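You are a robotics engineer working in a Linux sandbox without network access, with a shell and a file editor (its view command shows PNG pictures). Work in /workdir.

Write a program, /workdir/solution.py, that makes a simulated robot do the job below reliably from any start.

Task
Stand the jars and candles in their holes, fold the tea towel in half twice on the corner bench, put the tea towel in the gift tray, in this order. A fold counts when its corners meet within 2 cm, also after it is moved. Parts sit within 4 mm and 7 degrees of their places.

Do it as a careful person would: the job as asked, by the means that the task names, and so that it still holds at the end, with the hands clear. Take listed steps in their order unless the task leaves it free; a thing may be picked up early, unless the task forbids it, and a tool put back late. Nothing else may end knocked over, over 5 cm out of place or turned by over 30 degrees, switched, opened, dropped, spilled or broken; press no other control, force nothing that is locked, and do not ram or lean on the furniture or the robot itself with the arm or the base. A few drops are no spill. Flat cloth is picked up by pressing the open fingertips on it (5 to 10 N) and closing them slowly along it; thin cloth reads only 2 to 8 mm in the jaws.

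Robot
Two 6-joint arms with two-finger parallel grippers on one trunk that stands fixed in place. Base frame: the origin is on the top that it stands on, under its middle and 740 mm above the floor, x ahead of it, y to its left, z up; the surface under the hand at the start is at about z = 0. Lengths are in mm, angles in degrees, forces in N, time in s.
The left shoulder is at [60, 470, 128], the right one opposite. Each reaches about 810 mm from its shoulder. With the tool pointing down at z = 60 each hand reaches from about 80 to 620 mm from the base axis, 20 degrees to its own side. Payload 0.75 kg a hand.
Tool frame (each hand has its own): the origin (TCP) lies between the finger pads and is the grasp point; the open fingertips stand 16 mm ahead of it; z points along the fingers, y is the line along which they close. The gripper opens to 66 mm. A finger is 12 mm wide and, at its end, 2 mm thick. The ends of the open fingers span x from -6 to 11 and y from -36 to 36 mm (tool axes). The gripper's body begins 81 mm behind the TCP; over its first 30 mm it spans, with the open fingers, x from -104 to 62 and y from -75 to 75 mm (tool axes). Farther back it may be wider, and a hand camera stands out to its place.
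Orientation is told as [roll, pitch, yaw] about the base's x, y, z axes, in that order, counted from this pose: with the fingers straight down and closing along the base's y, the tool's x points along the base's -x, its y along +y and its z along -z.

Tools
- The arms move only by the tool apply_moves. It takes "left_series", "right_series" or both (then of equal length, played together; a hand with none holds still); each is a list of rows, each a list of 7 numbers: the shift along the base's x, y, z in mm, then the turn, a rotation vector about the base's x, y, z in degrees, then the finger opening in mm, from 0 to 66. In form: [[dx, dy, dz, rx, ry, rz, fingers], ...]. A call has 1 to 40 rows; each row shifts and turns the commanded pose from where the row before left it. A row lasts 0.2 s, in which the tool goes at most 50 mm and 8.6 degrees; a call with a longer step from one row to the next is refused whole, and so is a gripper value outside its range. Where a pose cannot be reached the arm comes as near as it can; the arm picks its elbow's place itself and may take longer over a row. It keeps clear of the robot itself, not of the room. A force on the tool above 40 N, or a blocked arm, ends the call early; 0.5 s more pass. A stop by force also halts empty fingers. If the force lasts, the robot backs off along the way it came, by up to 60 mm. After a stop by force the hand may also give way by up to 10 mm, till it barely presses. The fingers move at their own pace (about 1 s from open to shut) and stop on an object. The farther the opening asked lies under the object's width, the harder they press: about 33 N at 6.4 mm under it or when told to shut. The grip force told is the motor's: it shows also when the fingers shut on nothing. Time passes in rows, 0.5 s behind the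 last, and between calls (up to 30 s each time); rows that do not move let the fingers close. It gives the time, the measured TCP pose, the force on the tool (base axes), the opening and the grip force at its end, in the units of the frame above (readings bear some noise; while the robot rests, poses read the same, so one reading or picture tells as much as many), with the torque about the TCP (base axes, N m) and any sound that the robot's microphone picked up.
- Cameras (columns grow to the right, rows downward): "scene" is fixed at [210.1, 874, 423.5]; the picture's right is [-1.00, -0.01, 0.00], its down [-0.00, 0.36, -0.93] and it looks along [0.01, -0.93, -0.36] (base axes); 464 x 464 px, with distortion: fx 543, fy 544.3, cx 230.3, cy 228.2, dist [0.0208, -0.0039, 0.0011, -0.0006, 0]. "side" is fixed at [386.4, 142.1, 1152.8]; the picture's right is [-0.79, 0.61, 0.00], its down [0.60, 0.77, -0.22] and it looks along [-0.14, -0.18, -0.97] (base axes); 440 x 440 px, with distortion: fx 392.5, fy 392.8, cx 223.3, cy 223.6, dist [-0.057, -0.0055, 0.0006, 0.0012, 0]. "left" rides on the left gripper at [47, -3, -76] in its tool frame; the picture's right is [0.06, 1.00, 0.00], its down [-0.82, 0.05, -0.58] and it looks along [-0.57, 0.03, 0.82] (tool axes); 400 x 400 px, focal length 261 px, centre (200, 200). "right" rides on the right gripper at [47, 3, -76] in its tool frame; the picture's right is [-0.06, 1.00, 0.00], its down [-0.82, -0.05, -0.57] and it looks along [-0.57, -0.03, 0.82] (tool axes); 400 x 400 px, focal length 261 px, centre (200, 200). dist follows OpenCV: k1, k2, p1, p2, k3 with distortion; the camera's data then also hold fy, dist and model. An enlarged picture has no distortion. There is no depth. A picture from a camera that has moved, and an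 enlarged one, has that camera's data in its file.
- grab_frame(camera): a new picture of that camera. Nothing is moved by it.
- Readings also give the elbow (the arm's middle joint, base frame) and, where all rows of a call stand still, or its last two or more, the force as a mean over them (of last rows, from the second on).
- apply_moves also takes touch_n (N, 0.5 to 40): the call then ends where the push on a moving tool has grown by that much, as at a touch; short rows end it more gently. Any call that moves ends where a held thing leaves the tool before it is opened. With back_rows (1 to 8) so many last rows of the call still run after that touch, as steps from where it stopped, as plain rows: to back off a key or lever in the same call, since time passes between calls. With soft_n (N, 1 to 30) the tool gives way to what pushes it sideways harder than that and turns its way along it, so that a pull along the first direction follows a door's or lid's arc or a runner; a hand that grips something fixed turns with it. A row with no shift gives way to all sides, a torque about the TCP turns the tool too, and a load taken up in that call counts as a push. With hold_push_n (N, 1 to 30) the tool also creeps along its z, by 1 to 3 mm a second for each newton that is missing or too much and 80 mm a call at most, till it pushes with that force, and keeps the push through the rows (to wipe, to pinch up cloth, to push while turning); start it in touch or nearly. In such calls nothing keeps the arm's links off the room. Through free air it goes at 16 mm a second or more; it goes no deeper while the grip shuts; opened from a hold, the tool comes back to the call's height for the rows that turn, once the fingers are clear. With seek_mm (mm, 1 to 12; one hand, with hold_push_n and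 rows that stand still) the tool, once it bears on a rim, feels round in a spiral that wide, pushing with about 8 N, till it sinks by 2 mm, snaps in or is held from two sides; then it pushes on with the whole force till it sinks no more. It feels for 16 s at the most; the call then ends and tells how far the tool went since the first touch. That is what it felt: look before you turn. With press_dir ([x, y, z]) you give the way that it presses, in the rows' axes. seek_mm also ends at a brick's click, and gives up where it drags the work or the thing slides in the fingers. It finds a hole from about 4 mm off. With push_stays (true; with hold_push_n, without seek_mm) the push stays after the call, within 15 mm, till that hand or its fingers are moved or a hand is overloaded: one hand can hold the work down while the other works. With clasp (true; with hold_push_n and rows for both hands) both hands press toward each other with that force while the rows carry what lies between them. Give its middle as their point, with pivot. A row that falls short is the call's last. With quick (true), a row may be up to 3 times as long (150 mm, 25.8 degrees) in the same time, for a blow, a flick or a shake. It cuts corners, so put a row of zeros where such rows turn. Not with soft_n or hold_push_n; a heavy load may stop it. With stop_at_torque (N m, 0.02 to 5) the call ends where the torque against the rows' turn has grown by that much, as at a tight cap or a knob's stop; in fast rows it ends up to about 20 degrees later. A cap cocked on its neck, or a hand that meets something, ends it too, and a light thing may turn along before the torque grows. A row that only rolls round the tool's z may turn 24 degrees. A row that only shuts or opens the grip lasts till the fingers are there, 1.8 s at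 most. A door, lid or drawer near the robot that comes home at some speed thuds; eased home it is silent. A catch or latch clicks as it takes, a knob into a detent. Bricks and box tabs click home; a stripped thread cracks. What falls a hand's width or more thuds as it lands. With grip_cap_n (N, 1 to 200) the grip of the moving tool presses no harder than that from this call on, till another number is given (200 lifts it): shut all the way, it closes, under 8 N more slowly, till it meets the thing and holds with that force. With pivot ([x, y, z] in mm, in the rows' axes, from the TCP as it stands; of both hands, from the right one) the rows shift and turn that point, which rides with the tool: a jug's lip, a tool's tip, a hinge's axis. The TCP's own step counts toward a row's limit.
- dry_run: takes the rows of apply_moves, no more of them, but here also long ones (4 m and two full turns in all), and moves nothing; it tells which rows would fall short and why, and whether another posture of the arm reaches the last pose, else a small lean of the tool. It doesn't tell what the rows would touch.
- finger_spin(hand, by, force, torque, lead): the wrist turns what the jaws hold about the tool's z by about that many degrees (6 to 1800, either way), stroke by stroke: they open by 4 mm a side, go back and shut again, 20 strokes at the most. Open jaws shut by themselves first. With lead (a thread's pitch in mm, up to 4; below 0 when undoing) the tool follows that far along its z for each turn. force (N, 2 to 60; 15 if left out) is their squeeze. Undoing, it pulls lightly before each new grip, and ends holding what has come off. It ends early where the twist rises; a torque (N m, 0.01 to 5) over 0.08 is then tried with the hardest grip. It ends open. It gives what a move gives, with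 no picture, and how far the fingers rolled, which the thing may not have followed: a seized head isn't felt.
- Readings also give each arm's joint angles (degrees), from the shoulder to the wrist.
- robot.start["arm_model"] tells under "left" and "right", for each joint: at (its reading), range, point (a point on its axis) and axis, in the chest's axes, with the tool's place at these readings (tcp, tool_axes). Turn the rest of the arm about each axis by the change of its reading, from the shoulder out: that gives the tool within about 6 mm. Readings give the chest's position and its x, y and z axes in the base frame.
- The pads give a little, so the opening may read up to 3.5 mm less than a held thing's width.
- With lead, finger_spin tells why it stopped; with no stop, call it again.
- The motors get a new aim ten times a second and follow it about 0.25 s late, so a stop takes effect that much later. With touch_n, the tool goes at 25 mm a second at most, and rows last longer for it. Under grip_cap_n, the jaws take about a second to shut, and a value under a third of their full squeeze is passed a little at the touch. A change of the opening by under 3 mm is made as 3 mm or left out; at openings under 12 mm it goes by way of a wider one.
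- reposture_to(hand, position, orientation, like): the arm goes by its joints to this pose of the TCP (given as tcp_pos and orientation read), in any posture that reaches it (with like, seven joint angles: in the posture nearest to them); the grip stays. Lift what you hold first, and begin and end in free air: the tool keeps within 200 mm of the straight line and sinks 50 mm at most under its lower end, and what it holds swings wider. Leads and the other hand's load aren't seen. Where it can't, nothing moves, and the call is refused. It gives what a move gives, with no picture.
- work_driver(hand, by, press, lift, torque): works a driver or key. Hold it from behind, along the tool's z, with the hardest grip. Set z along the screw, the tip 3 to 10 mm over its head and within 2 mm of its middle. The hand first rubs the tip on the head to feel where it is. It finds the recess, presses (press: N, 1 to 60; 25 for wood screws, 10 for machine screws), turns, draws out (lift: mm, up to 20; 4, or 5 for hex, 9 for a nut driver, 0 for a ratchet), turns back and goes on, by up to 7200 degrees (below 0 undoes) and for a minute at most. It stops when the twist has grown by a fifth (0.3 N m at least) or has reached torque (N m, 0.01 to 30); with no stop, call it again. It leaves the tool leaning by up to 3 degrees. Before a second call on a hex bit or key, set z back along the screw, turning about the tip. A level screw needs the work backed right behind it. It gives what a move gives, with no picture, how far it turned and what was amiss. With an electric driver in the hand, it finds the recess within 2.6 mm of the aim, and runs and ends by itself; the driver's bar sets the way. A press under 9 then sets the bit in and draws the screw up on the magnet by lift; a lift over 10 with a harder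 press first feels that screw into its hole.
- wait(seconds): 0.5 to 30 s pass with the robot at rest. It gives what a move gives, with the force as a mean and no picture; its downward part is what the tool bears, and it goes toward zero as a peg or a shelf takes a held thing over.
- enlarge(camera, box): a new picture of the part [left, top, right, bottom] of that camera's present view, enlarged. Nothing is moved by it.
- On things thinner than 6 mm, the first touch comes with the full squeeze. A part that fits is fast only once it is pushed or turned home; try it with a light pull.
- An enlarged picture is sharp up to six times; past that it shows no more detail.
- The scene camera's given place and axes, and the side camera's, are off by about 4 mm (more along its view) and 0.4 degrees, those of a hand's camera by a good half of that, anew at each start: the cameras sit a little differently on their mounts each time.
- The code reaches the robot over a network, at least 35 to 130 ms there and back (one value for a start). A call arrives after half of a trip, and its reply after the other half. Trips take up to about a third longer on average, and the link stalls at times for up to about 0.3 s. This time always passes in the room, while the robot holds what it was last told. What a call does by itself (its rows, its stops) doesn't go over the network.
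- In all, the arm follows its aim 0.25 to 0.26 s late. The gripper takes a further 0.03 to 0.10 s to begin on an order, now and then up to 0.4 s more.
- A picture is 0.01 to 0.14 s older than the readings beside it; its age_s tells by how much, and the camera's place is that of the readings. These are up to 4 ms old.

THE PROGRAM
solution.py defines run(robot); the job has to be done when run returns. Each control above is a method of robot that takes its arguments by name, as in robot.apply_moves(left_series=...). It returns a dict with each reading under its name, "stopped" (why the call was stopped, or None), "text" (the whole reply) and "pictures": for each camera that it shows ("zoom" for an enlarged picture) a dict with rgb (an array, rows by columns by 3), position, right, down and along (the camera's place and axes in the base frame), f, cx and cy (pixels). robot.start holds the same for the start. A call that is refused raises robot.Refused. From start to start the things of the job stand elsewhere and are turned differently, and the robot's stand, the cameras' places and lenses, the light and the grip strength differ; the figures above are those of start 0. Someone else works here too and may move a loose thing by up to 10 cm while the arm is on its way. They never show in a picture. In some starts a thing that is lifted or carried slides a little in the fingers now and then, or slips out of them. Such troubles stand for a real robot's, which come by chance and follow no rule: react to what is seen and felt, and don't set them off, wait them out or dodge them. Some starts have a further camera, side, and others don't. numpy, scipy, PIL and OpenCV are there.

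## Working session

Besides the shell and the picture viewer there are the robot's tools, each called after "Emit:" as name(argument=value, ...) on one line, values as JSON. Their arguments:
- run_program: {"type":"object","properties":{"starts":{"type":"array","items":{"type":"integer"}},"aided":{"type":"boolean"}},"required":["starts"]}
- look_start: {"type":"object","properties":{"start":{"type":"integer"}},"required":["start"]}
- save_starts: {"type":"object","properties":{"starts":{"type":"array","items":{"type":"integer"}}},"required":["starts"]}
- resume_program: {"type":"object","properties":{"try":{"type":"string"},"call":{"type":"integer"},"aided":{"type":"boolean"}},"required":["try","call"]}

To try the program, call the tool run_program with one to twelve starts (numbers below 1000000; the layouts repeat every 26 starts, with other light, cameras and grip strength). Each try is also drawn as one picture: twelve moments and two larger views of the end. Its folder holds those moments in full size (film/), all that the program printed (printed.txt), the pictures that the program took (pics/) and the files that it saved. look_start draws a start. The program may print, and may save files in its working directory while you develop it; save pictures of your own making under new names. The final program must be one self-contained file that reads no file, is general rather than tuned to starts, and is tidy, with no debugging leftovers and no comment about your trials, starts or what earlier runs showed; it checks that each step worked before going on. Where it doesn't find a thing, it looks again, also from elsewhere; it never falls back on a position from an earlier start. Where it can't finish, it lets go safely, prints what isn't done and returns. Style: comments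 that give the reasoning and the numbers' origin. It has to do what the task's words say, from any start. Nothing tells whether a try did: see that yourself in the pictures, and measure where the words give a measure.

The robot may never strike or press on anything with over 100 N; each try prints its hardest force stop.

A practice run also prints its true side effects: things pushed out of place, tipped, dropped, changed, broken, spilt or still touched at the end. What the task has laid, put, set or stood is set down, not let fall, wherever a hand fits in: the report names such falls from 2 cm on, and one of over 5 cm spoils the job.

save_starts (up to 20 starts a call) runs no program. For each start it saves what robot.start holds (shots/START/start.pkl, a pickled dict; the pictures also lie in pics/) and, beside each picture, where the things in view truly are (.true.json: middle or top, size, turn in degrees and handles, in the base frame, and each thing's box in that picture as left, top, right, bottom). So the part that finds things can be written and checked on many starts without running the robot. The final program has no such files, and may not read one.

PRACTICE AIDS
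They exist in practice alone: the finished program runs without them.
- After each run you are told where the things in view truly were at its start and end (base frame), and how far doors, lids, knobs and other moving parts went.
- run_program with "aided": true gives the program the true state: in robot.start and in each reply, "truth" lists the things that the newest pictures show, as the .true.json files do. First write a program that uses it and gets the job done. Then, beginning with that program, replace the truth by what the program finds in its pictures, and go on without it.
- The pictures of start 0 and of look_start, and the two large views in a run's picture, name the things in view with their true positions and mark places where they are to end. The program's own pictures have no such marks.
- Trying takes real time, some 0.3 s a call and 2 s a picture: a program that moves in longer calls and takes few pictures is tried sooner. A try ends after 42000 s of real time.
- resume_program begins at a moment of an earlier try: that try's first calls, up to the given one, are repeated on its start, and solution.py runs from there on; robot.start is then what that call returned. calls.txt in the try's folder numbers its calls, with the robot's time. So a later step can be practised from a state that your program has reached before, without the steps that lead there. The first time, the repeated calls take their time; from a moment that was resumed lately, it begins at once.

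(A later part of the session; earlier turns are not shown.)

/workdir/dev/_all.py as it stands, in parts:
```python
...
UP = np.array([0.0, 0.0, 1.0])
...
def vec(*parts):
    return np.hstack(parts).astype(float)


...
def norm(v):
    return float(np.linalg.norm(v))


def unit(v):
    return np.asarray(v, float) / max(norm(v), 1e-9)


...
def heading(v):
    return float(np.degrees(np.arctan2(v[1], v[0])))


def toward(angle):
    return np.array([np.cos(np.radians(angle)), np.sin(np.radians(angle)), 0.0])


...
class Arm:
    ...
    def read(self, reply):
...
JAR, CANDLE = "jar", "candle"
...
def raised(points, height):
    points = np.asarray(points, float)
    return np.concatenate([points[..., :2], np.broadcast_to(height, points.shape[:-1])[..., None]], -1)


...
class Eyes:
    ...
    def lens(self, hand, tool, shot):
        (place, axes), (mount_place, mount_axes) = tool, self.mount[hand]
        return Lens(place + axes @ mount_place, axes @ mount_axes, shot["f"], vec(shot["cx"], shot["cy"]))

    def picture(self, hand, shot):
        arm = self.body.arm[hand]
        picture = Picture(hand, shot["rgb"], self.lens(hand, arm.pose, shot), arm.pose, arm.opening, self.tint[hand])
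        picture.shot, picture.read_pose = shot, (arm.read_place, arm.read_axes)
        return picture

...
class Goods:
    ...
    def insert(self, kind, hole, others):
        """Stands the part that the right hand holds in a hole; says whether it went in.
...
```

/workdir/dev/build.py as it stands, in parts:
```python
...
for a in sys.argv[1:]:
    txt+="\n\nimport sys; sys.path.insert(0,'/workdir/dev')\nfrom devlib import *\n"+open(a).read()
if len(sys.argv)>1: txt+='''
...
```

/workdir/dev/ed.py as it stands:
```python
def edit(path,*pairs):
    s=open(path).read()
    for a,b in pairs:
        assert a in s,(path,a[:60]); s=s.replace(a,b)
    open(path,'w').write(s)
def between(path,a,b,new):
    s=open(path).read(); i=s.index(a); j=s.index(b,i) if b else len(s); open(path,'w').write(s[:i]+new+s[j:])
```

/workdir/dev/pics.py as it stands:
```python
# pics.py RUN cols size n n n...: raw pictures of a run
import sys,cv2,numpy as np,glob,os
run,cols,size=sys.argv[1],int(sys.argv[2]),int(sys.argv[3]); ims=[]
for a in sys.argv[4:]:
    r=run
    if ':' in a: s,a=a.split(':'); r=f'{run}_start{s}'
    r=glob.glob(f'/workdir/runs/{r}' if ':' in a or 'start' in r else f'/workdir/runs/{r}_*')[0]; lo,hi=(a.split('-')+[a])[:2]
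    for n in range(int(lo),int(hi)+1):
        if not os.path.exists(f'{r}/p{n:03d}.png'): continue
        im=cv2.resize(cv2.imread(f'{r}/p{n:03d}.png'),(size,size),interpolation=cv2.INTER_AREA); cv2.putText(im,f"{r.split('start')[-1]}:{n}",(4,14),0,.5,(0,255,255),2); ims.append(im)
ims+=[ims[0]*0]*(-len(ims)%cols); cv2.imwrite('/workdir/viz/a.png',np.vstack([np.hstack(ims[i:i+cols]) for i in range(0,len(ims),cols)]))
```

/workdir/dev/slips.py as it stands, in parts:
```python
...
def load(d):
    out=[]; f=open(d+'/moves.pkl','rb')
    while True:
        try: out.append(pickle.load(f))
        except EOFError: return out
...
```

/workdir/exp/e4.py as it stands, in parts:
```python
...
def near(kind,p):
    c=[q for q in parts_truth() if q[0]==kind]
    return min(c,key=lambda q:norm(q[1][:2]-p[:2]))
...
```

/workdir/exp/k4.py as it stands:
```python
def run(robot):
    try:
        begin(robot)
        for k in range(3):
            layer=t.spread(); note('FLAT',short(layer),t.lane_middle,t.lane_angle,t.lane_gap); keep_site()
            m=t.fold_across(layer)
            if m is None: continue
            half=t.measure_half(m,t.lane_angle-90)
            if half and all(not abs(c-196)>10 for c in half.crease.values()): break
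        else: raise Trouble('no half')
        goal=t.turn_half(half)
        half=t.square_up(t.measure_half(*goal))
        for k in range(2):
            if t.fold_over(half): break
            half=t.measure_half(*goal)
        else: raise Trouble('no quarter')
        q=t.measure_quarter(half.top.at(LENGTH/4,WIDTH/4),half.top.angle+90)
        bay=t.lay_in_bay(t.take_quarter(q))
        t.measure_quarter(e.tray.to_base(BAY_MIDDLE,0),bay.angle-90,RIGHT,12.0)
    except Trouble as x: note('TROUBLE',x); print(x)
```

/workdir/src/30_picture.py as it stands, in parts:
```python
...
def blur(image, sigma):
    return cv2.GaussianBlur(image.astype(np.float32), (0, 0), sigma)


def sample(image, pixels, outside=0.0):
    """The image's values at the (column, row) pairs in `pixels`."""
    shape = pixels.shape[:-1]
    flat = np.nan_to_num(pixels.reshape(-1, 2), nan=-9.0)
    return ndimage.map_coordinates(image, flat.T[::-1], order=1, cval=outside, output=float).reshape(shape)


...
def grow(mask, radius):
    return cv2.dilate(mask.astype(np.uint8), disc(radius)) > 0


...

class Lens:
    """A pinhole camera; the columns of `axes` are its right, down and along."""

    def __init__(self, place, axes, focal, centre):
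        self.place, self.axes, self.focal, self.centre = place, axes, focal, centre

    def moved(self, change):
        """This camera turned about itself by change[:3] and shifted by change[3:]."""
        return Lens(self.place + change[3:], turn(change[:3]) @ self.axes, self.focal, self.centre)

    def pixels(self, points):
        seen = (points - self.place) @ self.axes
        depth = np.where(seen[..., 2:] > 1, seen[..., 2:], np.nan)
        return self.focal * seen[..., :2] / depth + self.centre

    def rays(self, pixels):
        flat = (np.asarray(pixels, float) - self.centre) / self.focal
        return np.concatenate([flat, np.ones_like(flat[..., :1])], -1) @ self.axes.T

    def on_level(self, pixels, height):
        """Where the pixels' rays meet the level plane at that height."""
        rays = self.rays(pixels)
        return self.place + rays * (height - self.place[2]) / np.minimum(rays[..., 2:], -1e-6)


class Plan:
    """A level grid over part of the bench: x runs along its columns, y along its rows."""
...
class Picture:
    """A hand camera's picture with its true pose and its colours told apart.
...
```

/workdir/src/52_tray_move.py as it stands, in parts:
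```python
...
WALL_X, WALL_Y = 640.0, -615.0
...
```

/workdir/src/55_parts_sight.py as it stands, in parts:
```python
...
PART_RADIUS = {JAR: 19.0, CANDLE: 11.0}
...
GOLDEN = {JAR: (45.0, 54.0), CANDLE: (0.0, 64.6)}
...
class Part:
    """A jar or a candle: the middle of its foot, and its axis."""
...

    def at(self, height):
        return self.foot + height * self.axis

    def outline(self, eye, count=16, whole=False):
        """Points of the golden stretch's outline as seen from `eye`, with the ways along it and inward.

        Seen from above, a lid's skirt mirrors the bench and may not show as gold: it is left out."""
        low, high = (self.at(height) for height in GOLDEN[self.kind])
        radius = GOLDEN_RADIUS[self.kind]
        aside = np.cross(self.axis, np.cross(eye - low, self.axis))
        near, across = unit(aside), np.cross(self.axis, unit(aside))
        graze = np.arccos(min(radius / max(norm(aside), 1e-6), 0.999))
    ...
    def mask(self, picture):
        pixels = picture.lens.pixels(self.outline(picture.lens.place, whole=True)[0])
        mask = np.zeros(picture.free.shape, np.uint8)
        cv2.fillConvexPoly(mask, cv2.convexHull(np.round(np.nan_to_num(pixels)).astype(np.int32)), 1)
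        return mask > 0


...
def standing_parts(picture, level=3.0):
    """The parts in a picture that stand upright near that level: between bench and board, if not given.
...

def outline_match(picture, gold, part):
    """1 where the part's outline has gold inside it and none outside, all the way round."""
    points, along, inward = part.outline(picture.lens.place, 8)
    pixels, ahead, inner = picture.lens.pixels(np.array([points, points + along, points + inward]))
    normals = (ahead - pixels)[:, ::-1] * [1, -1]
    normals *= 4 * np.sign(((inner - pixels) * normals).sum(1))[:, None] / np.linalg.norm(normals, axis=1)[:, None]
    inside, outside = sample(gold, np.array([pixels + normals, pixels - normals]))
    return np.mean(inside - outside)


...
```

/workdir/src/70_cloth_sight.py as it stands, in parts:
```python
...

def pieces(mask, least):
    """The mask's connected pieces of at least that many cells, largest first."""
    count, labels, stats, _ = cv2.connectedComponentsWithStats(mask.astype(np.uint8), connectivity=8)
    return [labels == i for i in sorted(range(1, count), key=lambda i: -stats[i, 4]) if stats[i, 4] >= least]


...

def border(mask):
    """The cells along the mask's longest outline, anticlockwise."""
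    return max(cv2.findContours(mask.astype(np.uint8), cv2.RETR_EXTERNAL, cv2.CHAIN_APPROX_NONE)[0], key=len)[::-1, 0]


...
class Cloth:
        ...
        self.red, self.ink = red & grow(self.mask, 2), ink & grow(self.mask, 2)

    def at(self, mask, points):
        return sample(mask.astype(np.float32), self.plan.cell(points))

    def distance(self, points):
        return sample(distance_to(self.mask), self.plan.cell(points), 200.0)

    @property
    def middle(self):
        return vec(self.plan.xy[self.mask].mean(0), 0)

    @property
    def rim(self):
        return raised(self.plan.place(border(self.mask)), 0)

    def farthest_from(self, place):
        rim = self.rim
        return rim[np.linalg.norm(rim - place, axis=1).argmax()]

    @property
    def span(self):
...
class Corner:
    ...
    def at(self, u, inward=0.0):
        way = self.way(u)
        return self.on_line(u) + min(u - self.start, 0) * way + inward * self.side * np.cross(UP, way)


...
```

```bash
cd /workdir && python3 - <<'EOF'
import sys; sys.path.insert(0,'/workdir/dev')
from ed import *
s=open('src/70_cloth_sight.py').read()
i=s.index('def pieces('); j=s.index('def border(')
helpers=s[i:j]; open('src/70_cloth_sight.py','w').write(s[:i]+s[j:])
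edit('src/30_picture.py',("class Lens:",helpers+"class Lens:"),
("""    @property
    def goldness(self):""","""    @property
    def jam(self):
        return self.free & (self.yellow < -0.3) & (self.redness > 0.35)

    @property
    def goldness(self):"""))
edit('src/55_parts_sight.py',("""    def at(self, height):
        return self.foot + height * self.axis
""","""    def at(self, height):
        return self.foot + height * self.axis

    @property
    def middle(self):
        return self.at(self.height / 2)

    @property
    def lying(self):
        return abs(self.axis[2]) < 0.5
"""),
("def outline_match(",'''def lying_part(picture, gold, kind, near):
    """The best match for a part lying near that place, and how good it is: up to 1.

    Gold has to fill the golden stretch and end round it; a jar has its jam below that."""
    low, high = GOLDEN[kind]
    radius = PART_RADIUS[kind]
    spots = lambda along, across: list(product(along, radius * vec(across)))
    length = np.linspace(low + 2, high - 2, 6)
    marks = [(gold, 1.0, spots(length, [-0.7, 0, 0.7])),
             (gold, -1.0, spots(length, [-1.3, 1.3]) + spots([low - 5, high + 5], [-0.7, -0.3, 0.3, 0.7]))]
    if kind == JAR:
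        jam = blur(picture.jam, 1.5)
        marks = [(gold, 0.55, marks[0][2]), (gold, -0.5, marks[1][2]),
                 (jam, 0.6, spots([4, 12, 20, 38], [-0.8, -0.4, 0, 0.4, 0.8])), (jam, -0.3, spots([4, 20, 36], [-1.3, 1.3]))]
    best = vec(near[:2], 0)
    for step, turns in ((4, range(0, 360, 15)), (1, range(-12, 13, 3))):
        tries = best + np.array(list(product(step * np.arange(-4, 5), step * np.arange(-4, 5), turns)))
        middles, axes = raised(tries, near[2]), np.array([toward(angle) for angle in tries[:, 2]])
        aside = np.cross(axes, unit(picture.lens.place - near))
        aside /= np.linalg.norm(aside, axis=1, keepdims=True)
        scores = sum(weight * sample(image, picture.lens.pixels(np.array(
            [middles + (along - (low + high) / 2) * axes + across * aside for along, across in points]))).mean(0)
            for image, weight, points in marks)
        best = tries[scores.argmax()]
    return Part(kind, vec(best[:2], near[2]) - (low + high) / 2 * toward(best[2]), toward(best[2])), scores.max()


def lying_parts(picture, standing, level=3.0):
    """The parts that lie on their side, among the gold that those `standing` leave unexplained."""
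    gold, found = picture.gold, []
    for part in standing:
        gold &= ~grow(part.mask(picture), 2)
    for piece in pieces(gold, 30)[:6]:
        pixel = np.argwhere(piece).mean(0)[::-1]
        part, score = max((lying_part(picture, blur(gold, 1.5), kind, picture.lens.on_level(pixel, level + PART_RADIUS[kind]))
                           for kind in (JAR, CANDLE)), key=lambda match: match[1])
        if score > 0.55 and 0 < part.foot[0] < WALL_X:
            found.append(part)
    return found


def wick_shows(picture, candle):
    """Whether the wick stands out from the wax at that end, which the picture has to show from the front."""
    aside = np.cross(UP, candle.axis)
    spots = candle.at(GOLDEN[CANDLE][1]) + Plan((-5, -5), (5.1, 5.1), 0.5).xy @ np.array([aside, UP])
    return sample(picture.gold, picture.lens.pixels(spots)).mean() < 0.96


def outline_match('''))
EOF
cat > dev/t71.py <<'EOF'
from looks import *
import glob,time
def pic_of(r,n):
    d=pickle.load(open(f'/workdir/runs/{r}/k{n:03d}.pkl','rb')); rgb=cv2.imread(f'/workdir/runs/{r}/p{n:03d}.png')[:,:,::-1]
    return Picture(d['hand'],rgb,Lens(*d['lens']),d['tool'],d['opening'],d['tint']),d['truth']
if __name__=='__main__':
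  for r,ns in (('093_start3',(47,48,53,98,99,100,101,102,103,104)),('093_start16',(80,81,82,83,111,115,116,117)),('093_start24',(37,38,39,40,41,42,43,44))):
    for n in ns:
        p,T=pic_of(r,n); t0=time.time(); st=standing_parts(p); ly=lying_parts(p,st)
        print(r,n,'standing',[(q.kind[0],*q.foot[:2].round().astype(int).tolist()) for q in st if abs(q.foot[1])<250],'lying',[(q.kind[0],q.middle[:2].round().tolist(),int(heading(q.axis))) for q in ly],[t['centre'][:2] for t in T if t.get('tilt',0)>45],'%.1f'%(time.time()-t0))
EOF
cd dev; head -12 looks.py; python3 t71.py
```

```text
# looks.py RUN [mode rgb|seg] [cols] [size] [first] [last] [starts]: the LOOKs of a run
from t53 import *
import os,re
def looks(r): return [(l.split()[0],[int(v) for v in re.search(r'\[(.*?)\]',l).group(1).split(',')]) for l in open(f'/workdir/runs/{r}/notes.txt') if ' LOOK ' in l]
def mosaic(P,m,half,size):
    plan=Plan(m[:2]-half,m[:2]+half,2*half/size); im=np.zeros(plan.shape+(3,),np.uint8); best=np.zeros(plan.shape)
    for p in P:
        o=plan.points(2)-p.lens.place; f=(plan.draw(p.lens,shrink(p.free,2),2)>.99)*p.lens.focal*abs(o[...,2])/(o**2).sum(2); im[f>best]=plan_rgb(p,plan)[f>best]; best=np.maximum(best,f)
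    im=np.ascontiguousarray(im[:size,:size][::-1])
    try:
        for i,c in enumerate(towel_truth(P[-1])): q=plan.cell(c).astype(int); q=(int(q[0]),int(size-1-q[1])); cv2.circle(im,q,2,(255,0,0),1); cv2.putText(im,str(i),(q[0]+4,q[1]),0,.45,(255,0,0),1)
    except Exception: pass
093_start3 47 standing [] lying [('j', [170.0, 116.0], 24)] [[175.0, 116.0]] 0.1
093_start3 48 standing [] lying [] [[175.0, 116.0]] 0.0
093_start3 53 standing [('c', 170, 40)] lying [('j', [174.0, 115.0], 21)] [[175.0, 116.0]] 0.2
093_start3 98 standing [] lying [] [[175.0, 116.0]] 0.0
093_start3 99 standing [] lying [] [[175.0, 116.0]] 0.0
093_start3 100 standing [] lying [] [[175.0, 116.0]] 0.0
093_start3 101 standing [] lying [] [[175.0, 116.0]] 0.0
093_start3 102 standing [] lying [('j', [169.0, 116.0], 24)] [[175.0, 116.0]] 0.0
093_start3 103 standing [] lying [('j', [166.0, 117.0], 18)] [[175.0, 116.0]] 0.0
093_start3 104 standing [] lying [] [[175.0, 116.0]] 0.2
093_start16 80 standing [('j', 446, -103), ('c', 382, -176), ('c', 387, -100)] lying [('j', [240.0, 8.0], -21)] [[244.0, 9.0]] 0.1
093_start16 81 standing [('j', 445, -103), ('c', 385, -101)] lying [('c', [385.0, -208.0], -81), ('j', [239.0, 11.0], -21)] [[244.0, 9.0]] 0.2
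093_start16 82 standing [('j', 445, -98), ('c', 390, -91)] lying [('j', [237.0, 10.0], -23)] [[244.0, 9.0]] 0.3
093_start16 83 standing [] lying [('j', [471.0, -156.0], -66)] [[244.0, 9.0]] 0.1
093_start16 111 standing [] lying [] [[244.0, 9.0]] 0.0
093_start16 115 standing [] lying [('j', [242.0, 8.0], -21)] [[244.0, 9.0]] 0.1
093_start16 116 standing [('j', 447, -103), ('j', 442, -179), ('c', 386, -100), ('c', 382, -176)] lying [('j', [240.0, 10.0], -21)] [[244.0, 9.0]] 0.2
093_start16 117 standing [('j', 444, -174), ('c', 385, -167), ('c', 382, -245)] lying [('j', [238.0, 10.0], -23)] [[244.0, 9.0]] 0.1
093_start24 37 standing [('c', 418, -184)] lying [('j', [324.0, 187.0], 57)] [[327.0, 186.0]] 0.1
093_start24 38 standing [('c', 416, -184)] lying [('j', [324.0, 186.0], 57)] [[327.0, 186.0]] 0.1
093_start24 39 standing [] lying [('c', [263.0, 417.0], -102)] [[327.0, 186.0]] 0.2
093_start24 40 standing [] lying [('j', [318.0, 183.0], 51)] [[327.0, 186.0]] 0.1
093_start24 41 standing [('c', 416, -175)] lying [] [[327.0, 186.0]] 0.0
093_start24 42 standing [('c', 418, -184)] lying [('j', [326.0, 187.0], 54)] [[327.0, 186.0]] 0.1
093_start24 43 standing [('c', 415, -183)] lying [('j', [324.0, 186.0], 57)] [[327.0, 186.0]] 0.1
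093_start24 44 standing [] lying [('c', [262.0, 416.0], -105)] [[327.0, 186.0]] 0.2
```

```bash
cd /workdir && awk '/^#100 /,/^#122 /' runs/093_start24/log.txt | cut -c1-130; python3 dev/pics.py 093 4 340 24:37-40
```

```text
#100 t=171.1 apply right_=8 r [396.9, -253.1, 222.9] [-0.9, 16.3, 52.0] F[-6.6, -4.4, -3.5] o65.5 g0.1
#101 pic 36 {'camera': 'right'} 
#102 t=172.7 apply left_s=4 l [207.2, 89.2, 284.9] [-10.9, 6.8, -66.8] F[-4.0, 6.7, -4.5] o66.1 g0.0
#103 pic 37 {'camera': 'left'} 
#104 t=175.5 apply left_s=10 l [301.8, 329.1, 279.6] [-1.4, 0.3, -2.6] F[4.7, -3.4, 3.9] o66.1 g0.2
#105 t=177.7 apply left_s=8 l [345.6, 141.0, 281.3] [-4.0, 3.0, -53.4] F[-4.8, 5.7, -5.0] o66.1 g0.1
#106 pic 38 {'camera': 'left'} 
#107 t=180.1 apply left_s=8 l [298.6, 326.9, 282.7] [-1.6, -0.2, -2.6] F[4.8, -3.0, 2.8] o66.1 g0.0
#108 t=181.9 apply right_=6 r [233.1, -203.1, 273.2] [8.5, 12.4, 55.9] F[4.9, 5.0, 2.4] o65.5 g0.1
#109 pic 39 {'camera': 'right'} 
#110 t=184.6 apply right_=9 r [299.5, -326.5, 279.9] [1.1, -0.2, 2.8] F[3.7, 3.5, 3.9] o65.5 g0.1
#111 t=187.4 apply left_s=11 l [319.5, 342.9, 122.5] [-0.4, -0.9, -71.3] F[-0.1, -1.0, 2.1] o66.1 g0.0
#112 pic 40 {'camera': 'left'} 
#113 t=189.9 apply right_=8 r [393.9, -255.9, 227.5] [-0.5, 15.9, 51.8] F[-2.9, -3.0, -1.4] o65.5 g0.1
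#114 pic 41 {'camera': 'right'} 
#115 t=192.7 apply left_s=10 l [208.2, 88.8, 277.0] [-10.5, 7.6, -67.1] F[-2.7, 6.4, -3.9] o66.1 g0.0
#116 pic 42 {'camera': 'left'} 
#117 t=195.5 apply left_s=10 l [299.6, 330.7, 285.0] [-1.6, 0.8, -2.7] F[4.3, -3.3, 3.7] o66.1 g0.0
#118 t=197.7 apply left_s=8 l [345.6, 137.1, 277.6] [-4.1, 2.7, -53.3] F[-4.9, 5.4, -3.2] o66.1 g0.1
#119 pic 43 {'camera': 'left'} 
#120 t=200.1 apply left_s=8 l [299.0, 327.7, 285.8] [-1.7, 0.2, -2.6] F[3.8, -3.6, 2.1] o66.1 g0.0
#121 t=201.9 apply right_=6 r [235.1, -202.3, 271.4] [8.4, 12.1, 56.2] F[4.4, 4.2, 3.6] o65.5 g0.0
#122 pic 44 {'camera': 'right'} 
```

View /workdir/viz/a.png

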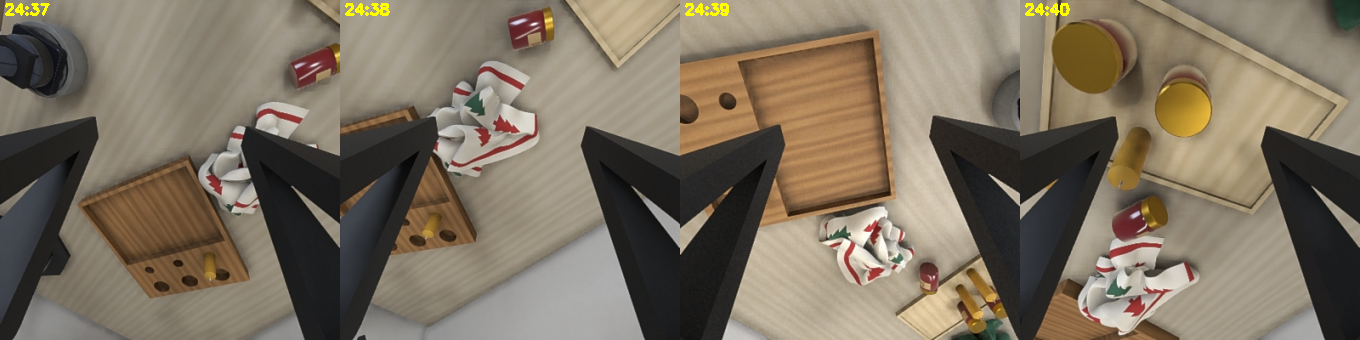

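```bash
cd /workdir && wc -l src/*.py exp/base.py exp/k4.py && cat src/60_parts.py
```

```text
   159 src/10_core.py
    39 src/15_bias.py
   200 src/20_motion.py
   226 src/30_picture.py
   175 src/40_tray.py
   129 src/45_eyes.py
    46 src/50_survey.py
    61 src/52_tray_move.py
   204 src/55_parts_sight.py
   243 src/60_parts.py
   272 src/70_cloth_sight.py
    50 src/72_stack_sight.py
   135 src/75_site.py
   334 src/80_spread.py
   168 src/85_fold.py
   106 src/88_stow.py
    78 exp/base.py
    20 exp/k4.py
  2645 total


# ---------------------------------------------------------------- standing the jars and candles in their holes

# Neither arm reaches both the board and the tray, so the left hand stands each part on the bench
# near the robot, where the right hand takes it over.
HANDOVER = vec(170, 40, 0)
# The TCP's height over a part's foot: the pads lie on the jar's shoulder and the candle's upper third.
GRIP_HEIGHT = {JAR: 39.0, CANDLE: 44.0}
PAD = vec(3.0, 0, 0)
CARRY_HEIGHT = 165.0
# The hand, its camera's place and what it looks at, in the search for parts.
BOARD_VIEWS = [(LEFT, (330, 330, 380), (350, 290, 30)), (LEFT, (400, 250, 340), (450, 230, 30)),
               (LEFT, (260, 300, 360), (260, 260, 30)), (LEFT, (340, 400, 360), (380, 400, 30))]
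STRAY_VIEWS = [(LEFT, (200, 130, 360), (190, 30, 30)), (LEFT, (320, 170, 360), (380, 70, 30)),
               (RIGHT, (220, -230, 360), (220, -160, 30)), (RIGHT, (370, -250, 340), (430, -150, 30)),
               (RIGHT, (330, -450, 360), (370, -480, 30))]


def finger_clearance(place, axes, opening, others):
    """The least gap between the open fingers and other parts; a finger thickens toward the hand."""
    gaps = [99.0]
    for part in others:
        height = np.clip(part.at(part.height)[2] + 4 - (place[2] - FINGERTIP), 0, 80)
        own = (vec(part.foot[:2], place[2]) - place) @ axes - PAD
        half = vec(7 + 0.33 * height, 1.5 + 0.23 * height)
        gaps.append(box_distance(vec(own[0], abs(own[1]) - opening / 2 - half[1]), half) - part.radius)
    return min(gaps)


def roomiest_yaw(hand, place, opening, others):
    """The yaw for working at `place` from above that is within reach and clears `others`, and its score."""
    def score(yaw):
        margin = min(joint_margin(hand, place + rise * UP, tool_axes(yaw)) for rise in (0, 80))
        room = finger_clearance(place, tool_axes(yaw), opening, others)
        return 20 * min(margin - 3, 0) + 5 * min(room, 12) - 0.1 * abs(joints(hand, place, tool_axes(yaw))[5])

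    yaw = max(range(0, 360, 10), key=score)
    return yaw, score(yaw)


def nearest(parts, kind, place, within):
    parts = [part for part in parts if part.kind == kind and norm((part.foot - place)[:2]) < within]
    return min(parts, key=lambda part: norm((part.foot - place)[:2]), default=None)


class Goods:
    """Brings the jars and candles from wherever they stand into the tray's holes."""

    def __init__(self, body, eyes):
        self.body, self.eyes = body, eyes
        self.handover = HANDOVER

    def choose_handover(self, room):
        """The spot nearest to the usual one that both hands reach and where `room` leaves space for them."""
        spots = [vec(x, y, 0) for x in range(130, 281, 10) for y in range(-90, 91, 10)]
        spots = [spot for spot in spots if all(joint_margin(hand, spot + rise * UP, tool_axes(heading(spot - SHOULDER[hand]))) > 3
                                               for hand in HANDS for rise in (40, 130))]
        self.handover = max(zip(spots, room(np.array(spots))), key=lambda entry: 5 * min(entry[1], 55) - norm(entry[0] - HANDOVER))[0]

    def view(self, hand, eye, target, roll=0):
        self.body.travel({hand: view_pose(hand, vec(eye), vec(target), roll)}, opening=66)
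        return self.eyes.look(hand)

    def holds(self, hand, kind):
        return abs(self.body.arm[hand].opening - (2 * PART_RADIUS[kind] - 2)) < 4

    def in_hand(self, kind, picture):
        """The held part in tool axes; as it was gripped, if the picture does not tell."""
        return held_part(picture, kind, GRIP_HEIGHT[kind]) or Part(kind, PAD + GRIP_HEIGHT[kind] * UP, -UP)

    def pick(self, hand, part, others, level=3.0):
        """Takes a standing part, looking twice on the way down; says whether the hand holds it."""
        body, arm, kind = self.body, self.body.arm[hand], part.kind
        opening = 2 * part.radius + 20
        axes = tool_axes(roomiest_yaw(hand, part.at(GRIP_HEIGHT[kind]), opening, others)[0])
        body.travel({hand: (part.at(part.height + 60) - axes @ PAD, axes)}, opening=66)
        for within, gap in ((25, 30), (6, None)):
            seen = standing_parts(self.eyes.look(hand), level)
            part = nearest(seen, kind, part.foot, within)
            if part is None or finger_clearance(part.at(GRIP_HEIGHT[kind]), axes, opening,
                                                [other for other in seen if other is not part]) < -4:
                return False
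            if gap:
                body.move(hand, part.at(part.height + gap) - axes @ PAD, axes, speed=100)
        goal = part.at(GRIP_HEIGHT[kind]) - axes @ PAD
        body.fingers([hand], [opening])
        body.move(hand, goal, axes, speed=70)
        if arm.place[2] < goal[2] + 6:
            body.fingers([hand], [0])
        if not self.holds(hand, kind):
            body.fingers([hand], [opening])
        body.move(hand, goal + 75 * UP, axes, speed=110)
        return self.holds(hand, kind)

    def let_go(self, hand, kind):
        """Eases the arm's strain, so that the hand stays put as it opens, and draws it off upward."""
        arm = self.body.arm[hand]
        self.body.move(hand, arm.place - UP, bearing=True)
        self.body.fingers([hand], [2 * PART_RADIUS[kind] + 16])
        self.body.move(hand, arm.place + 70 * UP, speed=90)

    def put_down(self, hand, kind, spot):
        """Stands the held part on the bench; says whether it was still in the hand."""
        body, arm = self.body, self.body.arm[hand]
        yaw = heading(spot - SHOULDER[hand])
        body.travel({hand: (spot + (GRIP_HEIGHT[kind] + 35) * UP, tool_axes(yaw))}, height=CARRY_HEIGHT)
        if not self.holds(hand, kind):
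            return False
        held = self.in_hand(kind, self.eyes.look(hand))
        axes = upright_axes(held, yaw)
        for depth in (1, 5, 9):
            goal = spot - depth * UP - axes @ held.foot
            body.move(hand, goal, axes, speed=40, bearing=True)
            if arm.place[2] > goal[2] + 2 and arm.force[2] > 6:
                break
        self.let_go(hand, kind)
        return True

    def insert(self, kind, hole, others):
        """Stands the part that the right hand holds in a hole; says whether it went in.

        The hole leaves half a millimetre of play, less than the arm can hit. So the part goes in
        tilted: its low edge dips into the hole and is drawn against the wall, which centres it,
        and the part is then set upright about that edge. It tilts toward a finger, as the jaws
        hold it stiffly that way."""
        body, eyes, arm, radius = self.body, self.eyes, self.body.arm[RIGHT], PART_RADIUS[kind]
        tilt, dip = 14.0, radius * np.sin(np.radians(14.0))
        held = Part(kind, PAD + GRIP_HEIGHT[kind] * UP, -UP)

        def pose(tilt, inside, height):
            upright, low = upright_axes(held, yaw), toward(yaw + side)
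            axes = turn(tilt * np.cross(UP, low)) @ upright
            edge = eyes.tray.to_base(hole, TRAY_TOP + height) + (radius - inside) * low
            return edge - axes @ (held.foot + radius * low @ upright), axes

        def depth():
            return TRAY_TOP - (arm.place + arm.axes @ held.foot)[2]

        ways = []
        for yaw in range(0, 360, 10):
            for side in (90, -90):
                poses = pose(tilt, 4, 50), pose(tilt, 4, 0), pose(0, 0, TRAY_FLOOR - TRAY_TOP)
                margin = min(joint_margin(RIGHT, *at) for at in poses)
                room = min(finger_clearance(*at, 2 * radius + 16, others) for at in poses[1:])
                ways.append((20 * min(margin - 3, 0) + 5 * min(room, 15) - 0.1 * abs(joints(RIGHT, *poses[2])[5]),
                             yaw, side))
        _, yaw, side = max(ways)
        body.travel({RIGHT: pose(tilt, 4, 50)}, height=CARRY_HEIGHT)
        for _ in range(4):
            for height in (14, None):
                if not self.holds(RIGHT, kind):
                    return False
                picture = eyes.look(RIGHT)
                eyes.survey.loosen_tray(2 if height else 0.5, 0.5)
                if not eyes.track_tray(picture, 25) and height:
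                    return False
                held = self.in_hand(kind, picture)
                if height:
                    body.move(RIGHT, *pose(tilt, 4, height), speed=70)
            body.follow({RIGHT: [pose(tilt, 4, 5), pose(tilt, 4, -dip)]}, speed=25, bearing=True)
            body.follow({RIGHT: [pose(tilt, -2, -dip - 0.5), pose(tilt / 2, -2, -dip - 1), pose(0, -1, -dip - 3)]},
                        speed=12, bearing=True)
            if depth() > 1.5 or arm.force[2] < 8:
                body.move(RIGHT, *pose(0, 0, TRAY_FLOOR - TRAY_TOP - 2), speed=20, bearing=True, touch_n=8)
            if depth() > 10 and self.holds(RIGHT, kind):
                now = held_part(eyes.look(RIGHT), kind, GRIP_HEIGHT[kind])
                # The part's top tells whether it went down with the hand, or gave way in the fingers.
                if now and norm(now.at(now.height) - held.at(held.height)) < 6:
                    self.let_go(RIGHT, kind)
                    return True
            body.move(RIGHT, arm.place + 25 * UP, speed=60)
            body.move(RIGHT, *pose(tilt, 4, 50), speed=80)
        return False

    def look_at_holes(self):
        """The parts that stand in holes, and the empty holes; finds the tray anew if it has been moved."""
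        eyes = self.eyes
        for _ in range(3):
            middle = eyes.tray.to_base(vec(0, 90), TRAY_TOP)
            eye = middle - 30 * toward(heading(middle - SHOULDER[RIGHT])) + 290 * UP
            rows = [eyes.tray.to_base(at, 70) for _, at in HOLES]
            poses = [looking_at(RIGHT, eye, middle, facing) for facing in range(0, 360, 10)]
            pose = max(poses, key=lambda pose: 20 * min(joint_margin(RIGHT, *pose) - 3, 0)
                       + min(eyes.room_in_view(RIGHT, pose, rows), 40) - 0.1 * abs(joints(RIGHT, *pose)[5]))
            self.body.travel({RIGHT: pose}, opening=66)
            picture = eyes.look(RIGHT)
            eyes.survey.loosen_tray(4, 1.5)
            if eyes.track_tray(picture):
                parts = [Part(kind, eyes.tray.to_base(at, TRAY_FLOOR)) for kind, at in HOLES]
                filled = [golden_top(picture, part) > 0.6 for part in parts]
                return ([part for part, full in zip(parts, filled) if full],
                        [hole for hole, full in zip(HOLES, filled) if not full])
            locate_tray(self.body, eyes)
        raise Trouble("the tray's holes are not to be seen")

    def find(self, kinds, views):
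        """A part of one of these kinds that is not in a hole, and the parts around it."""
        for roll in (0, 70):
            for hand, eye, target in views:
                seen = standing_parts(self.view(hand, eye, target, roll))
                choices = [(part, [other for other in seen if other is not part]) for part in seen
                           if part.kind in kinds and self.eyes.tray.distance(part.foot) > 0]
                if choices:
                    return max(choices, key=lambda choice: roomiest_yaw(
                        hand, choice[0].at(GRIP_HEIGHT[choice[0].kind]), 2 * choice[0].radius + 20, choice[1])[1])
                if hand == RIGHT or target[1] < 150:
                    self.body.park([hand])
        raise Trouble("no further jar or candle is to be seen")

    def bring(self, part, others, hole, seated):
        """Takes a part from where it stands into a hole; says whether that worked."""
        if part.foot[1] > 90:
            self.body.park([RIGHT])
            brought = self.pick(LEFT, part, others) and self.put_down(LEFT, part.kind, self.handover)
            if not brought:
                return False
            part, others = Part(part.kind, self.handover), []
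        self.body.park([LEFT], opening=66)
        if not self.pick(RIGHT, part, others):
            return False
        if self.insert(part.kind, hole, seated):
            return True
        if self.holds(RIGHT, part.kind):
            self.put_down(RIGHT, part.kind, self.handover)
        return False

    def stand_all(self):
        tidy = True
        for _ in range(16):
            seated, empty = self.look_at_holes()
            if not empty:
                return
            # After a mishap a part may stand anywhere on the way, and must not be left in the way.
            part, others = self.find({kind for kind, _ in empty},
                                     BOARD_VIEWS + STRAY_VIEWS if tidy else STRAY_VIEWS + BOARD_VIEWS)
            tidy = self.bring(part, others, next(at for kind, at in empty if kind == part.kind), seated)
        raise Trouble("not all jars and candles stand in their holes")


def upright_axes(held, yaw):
    """Tool axes that hold the part upright, however it has tilted in the fingers."""
    return tool_axes(yaw) @ turn_y(np.degrees(np.arctan2(held.axis[0], -held.axis[2])))
```

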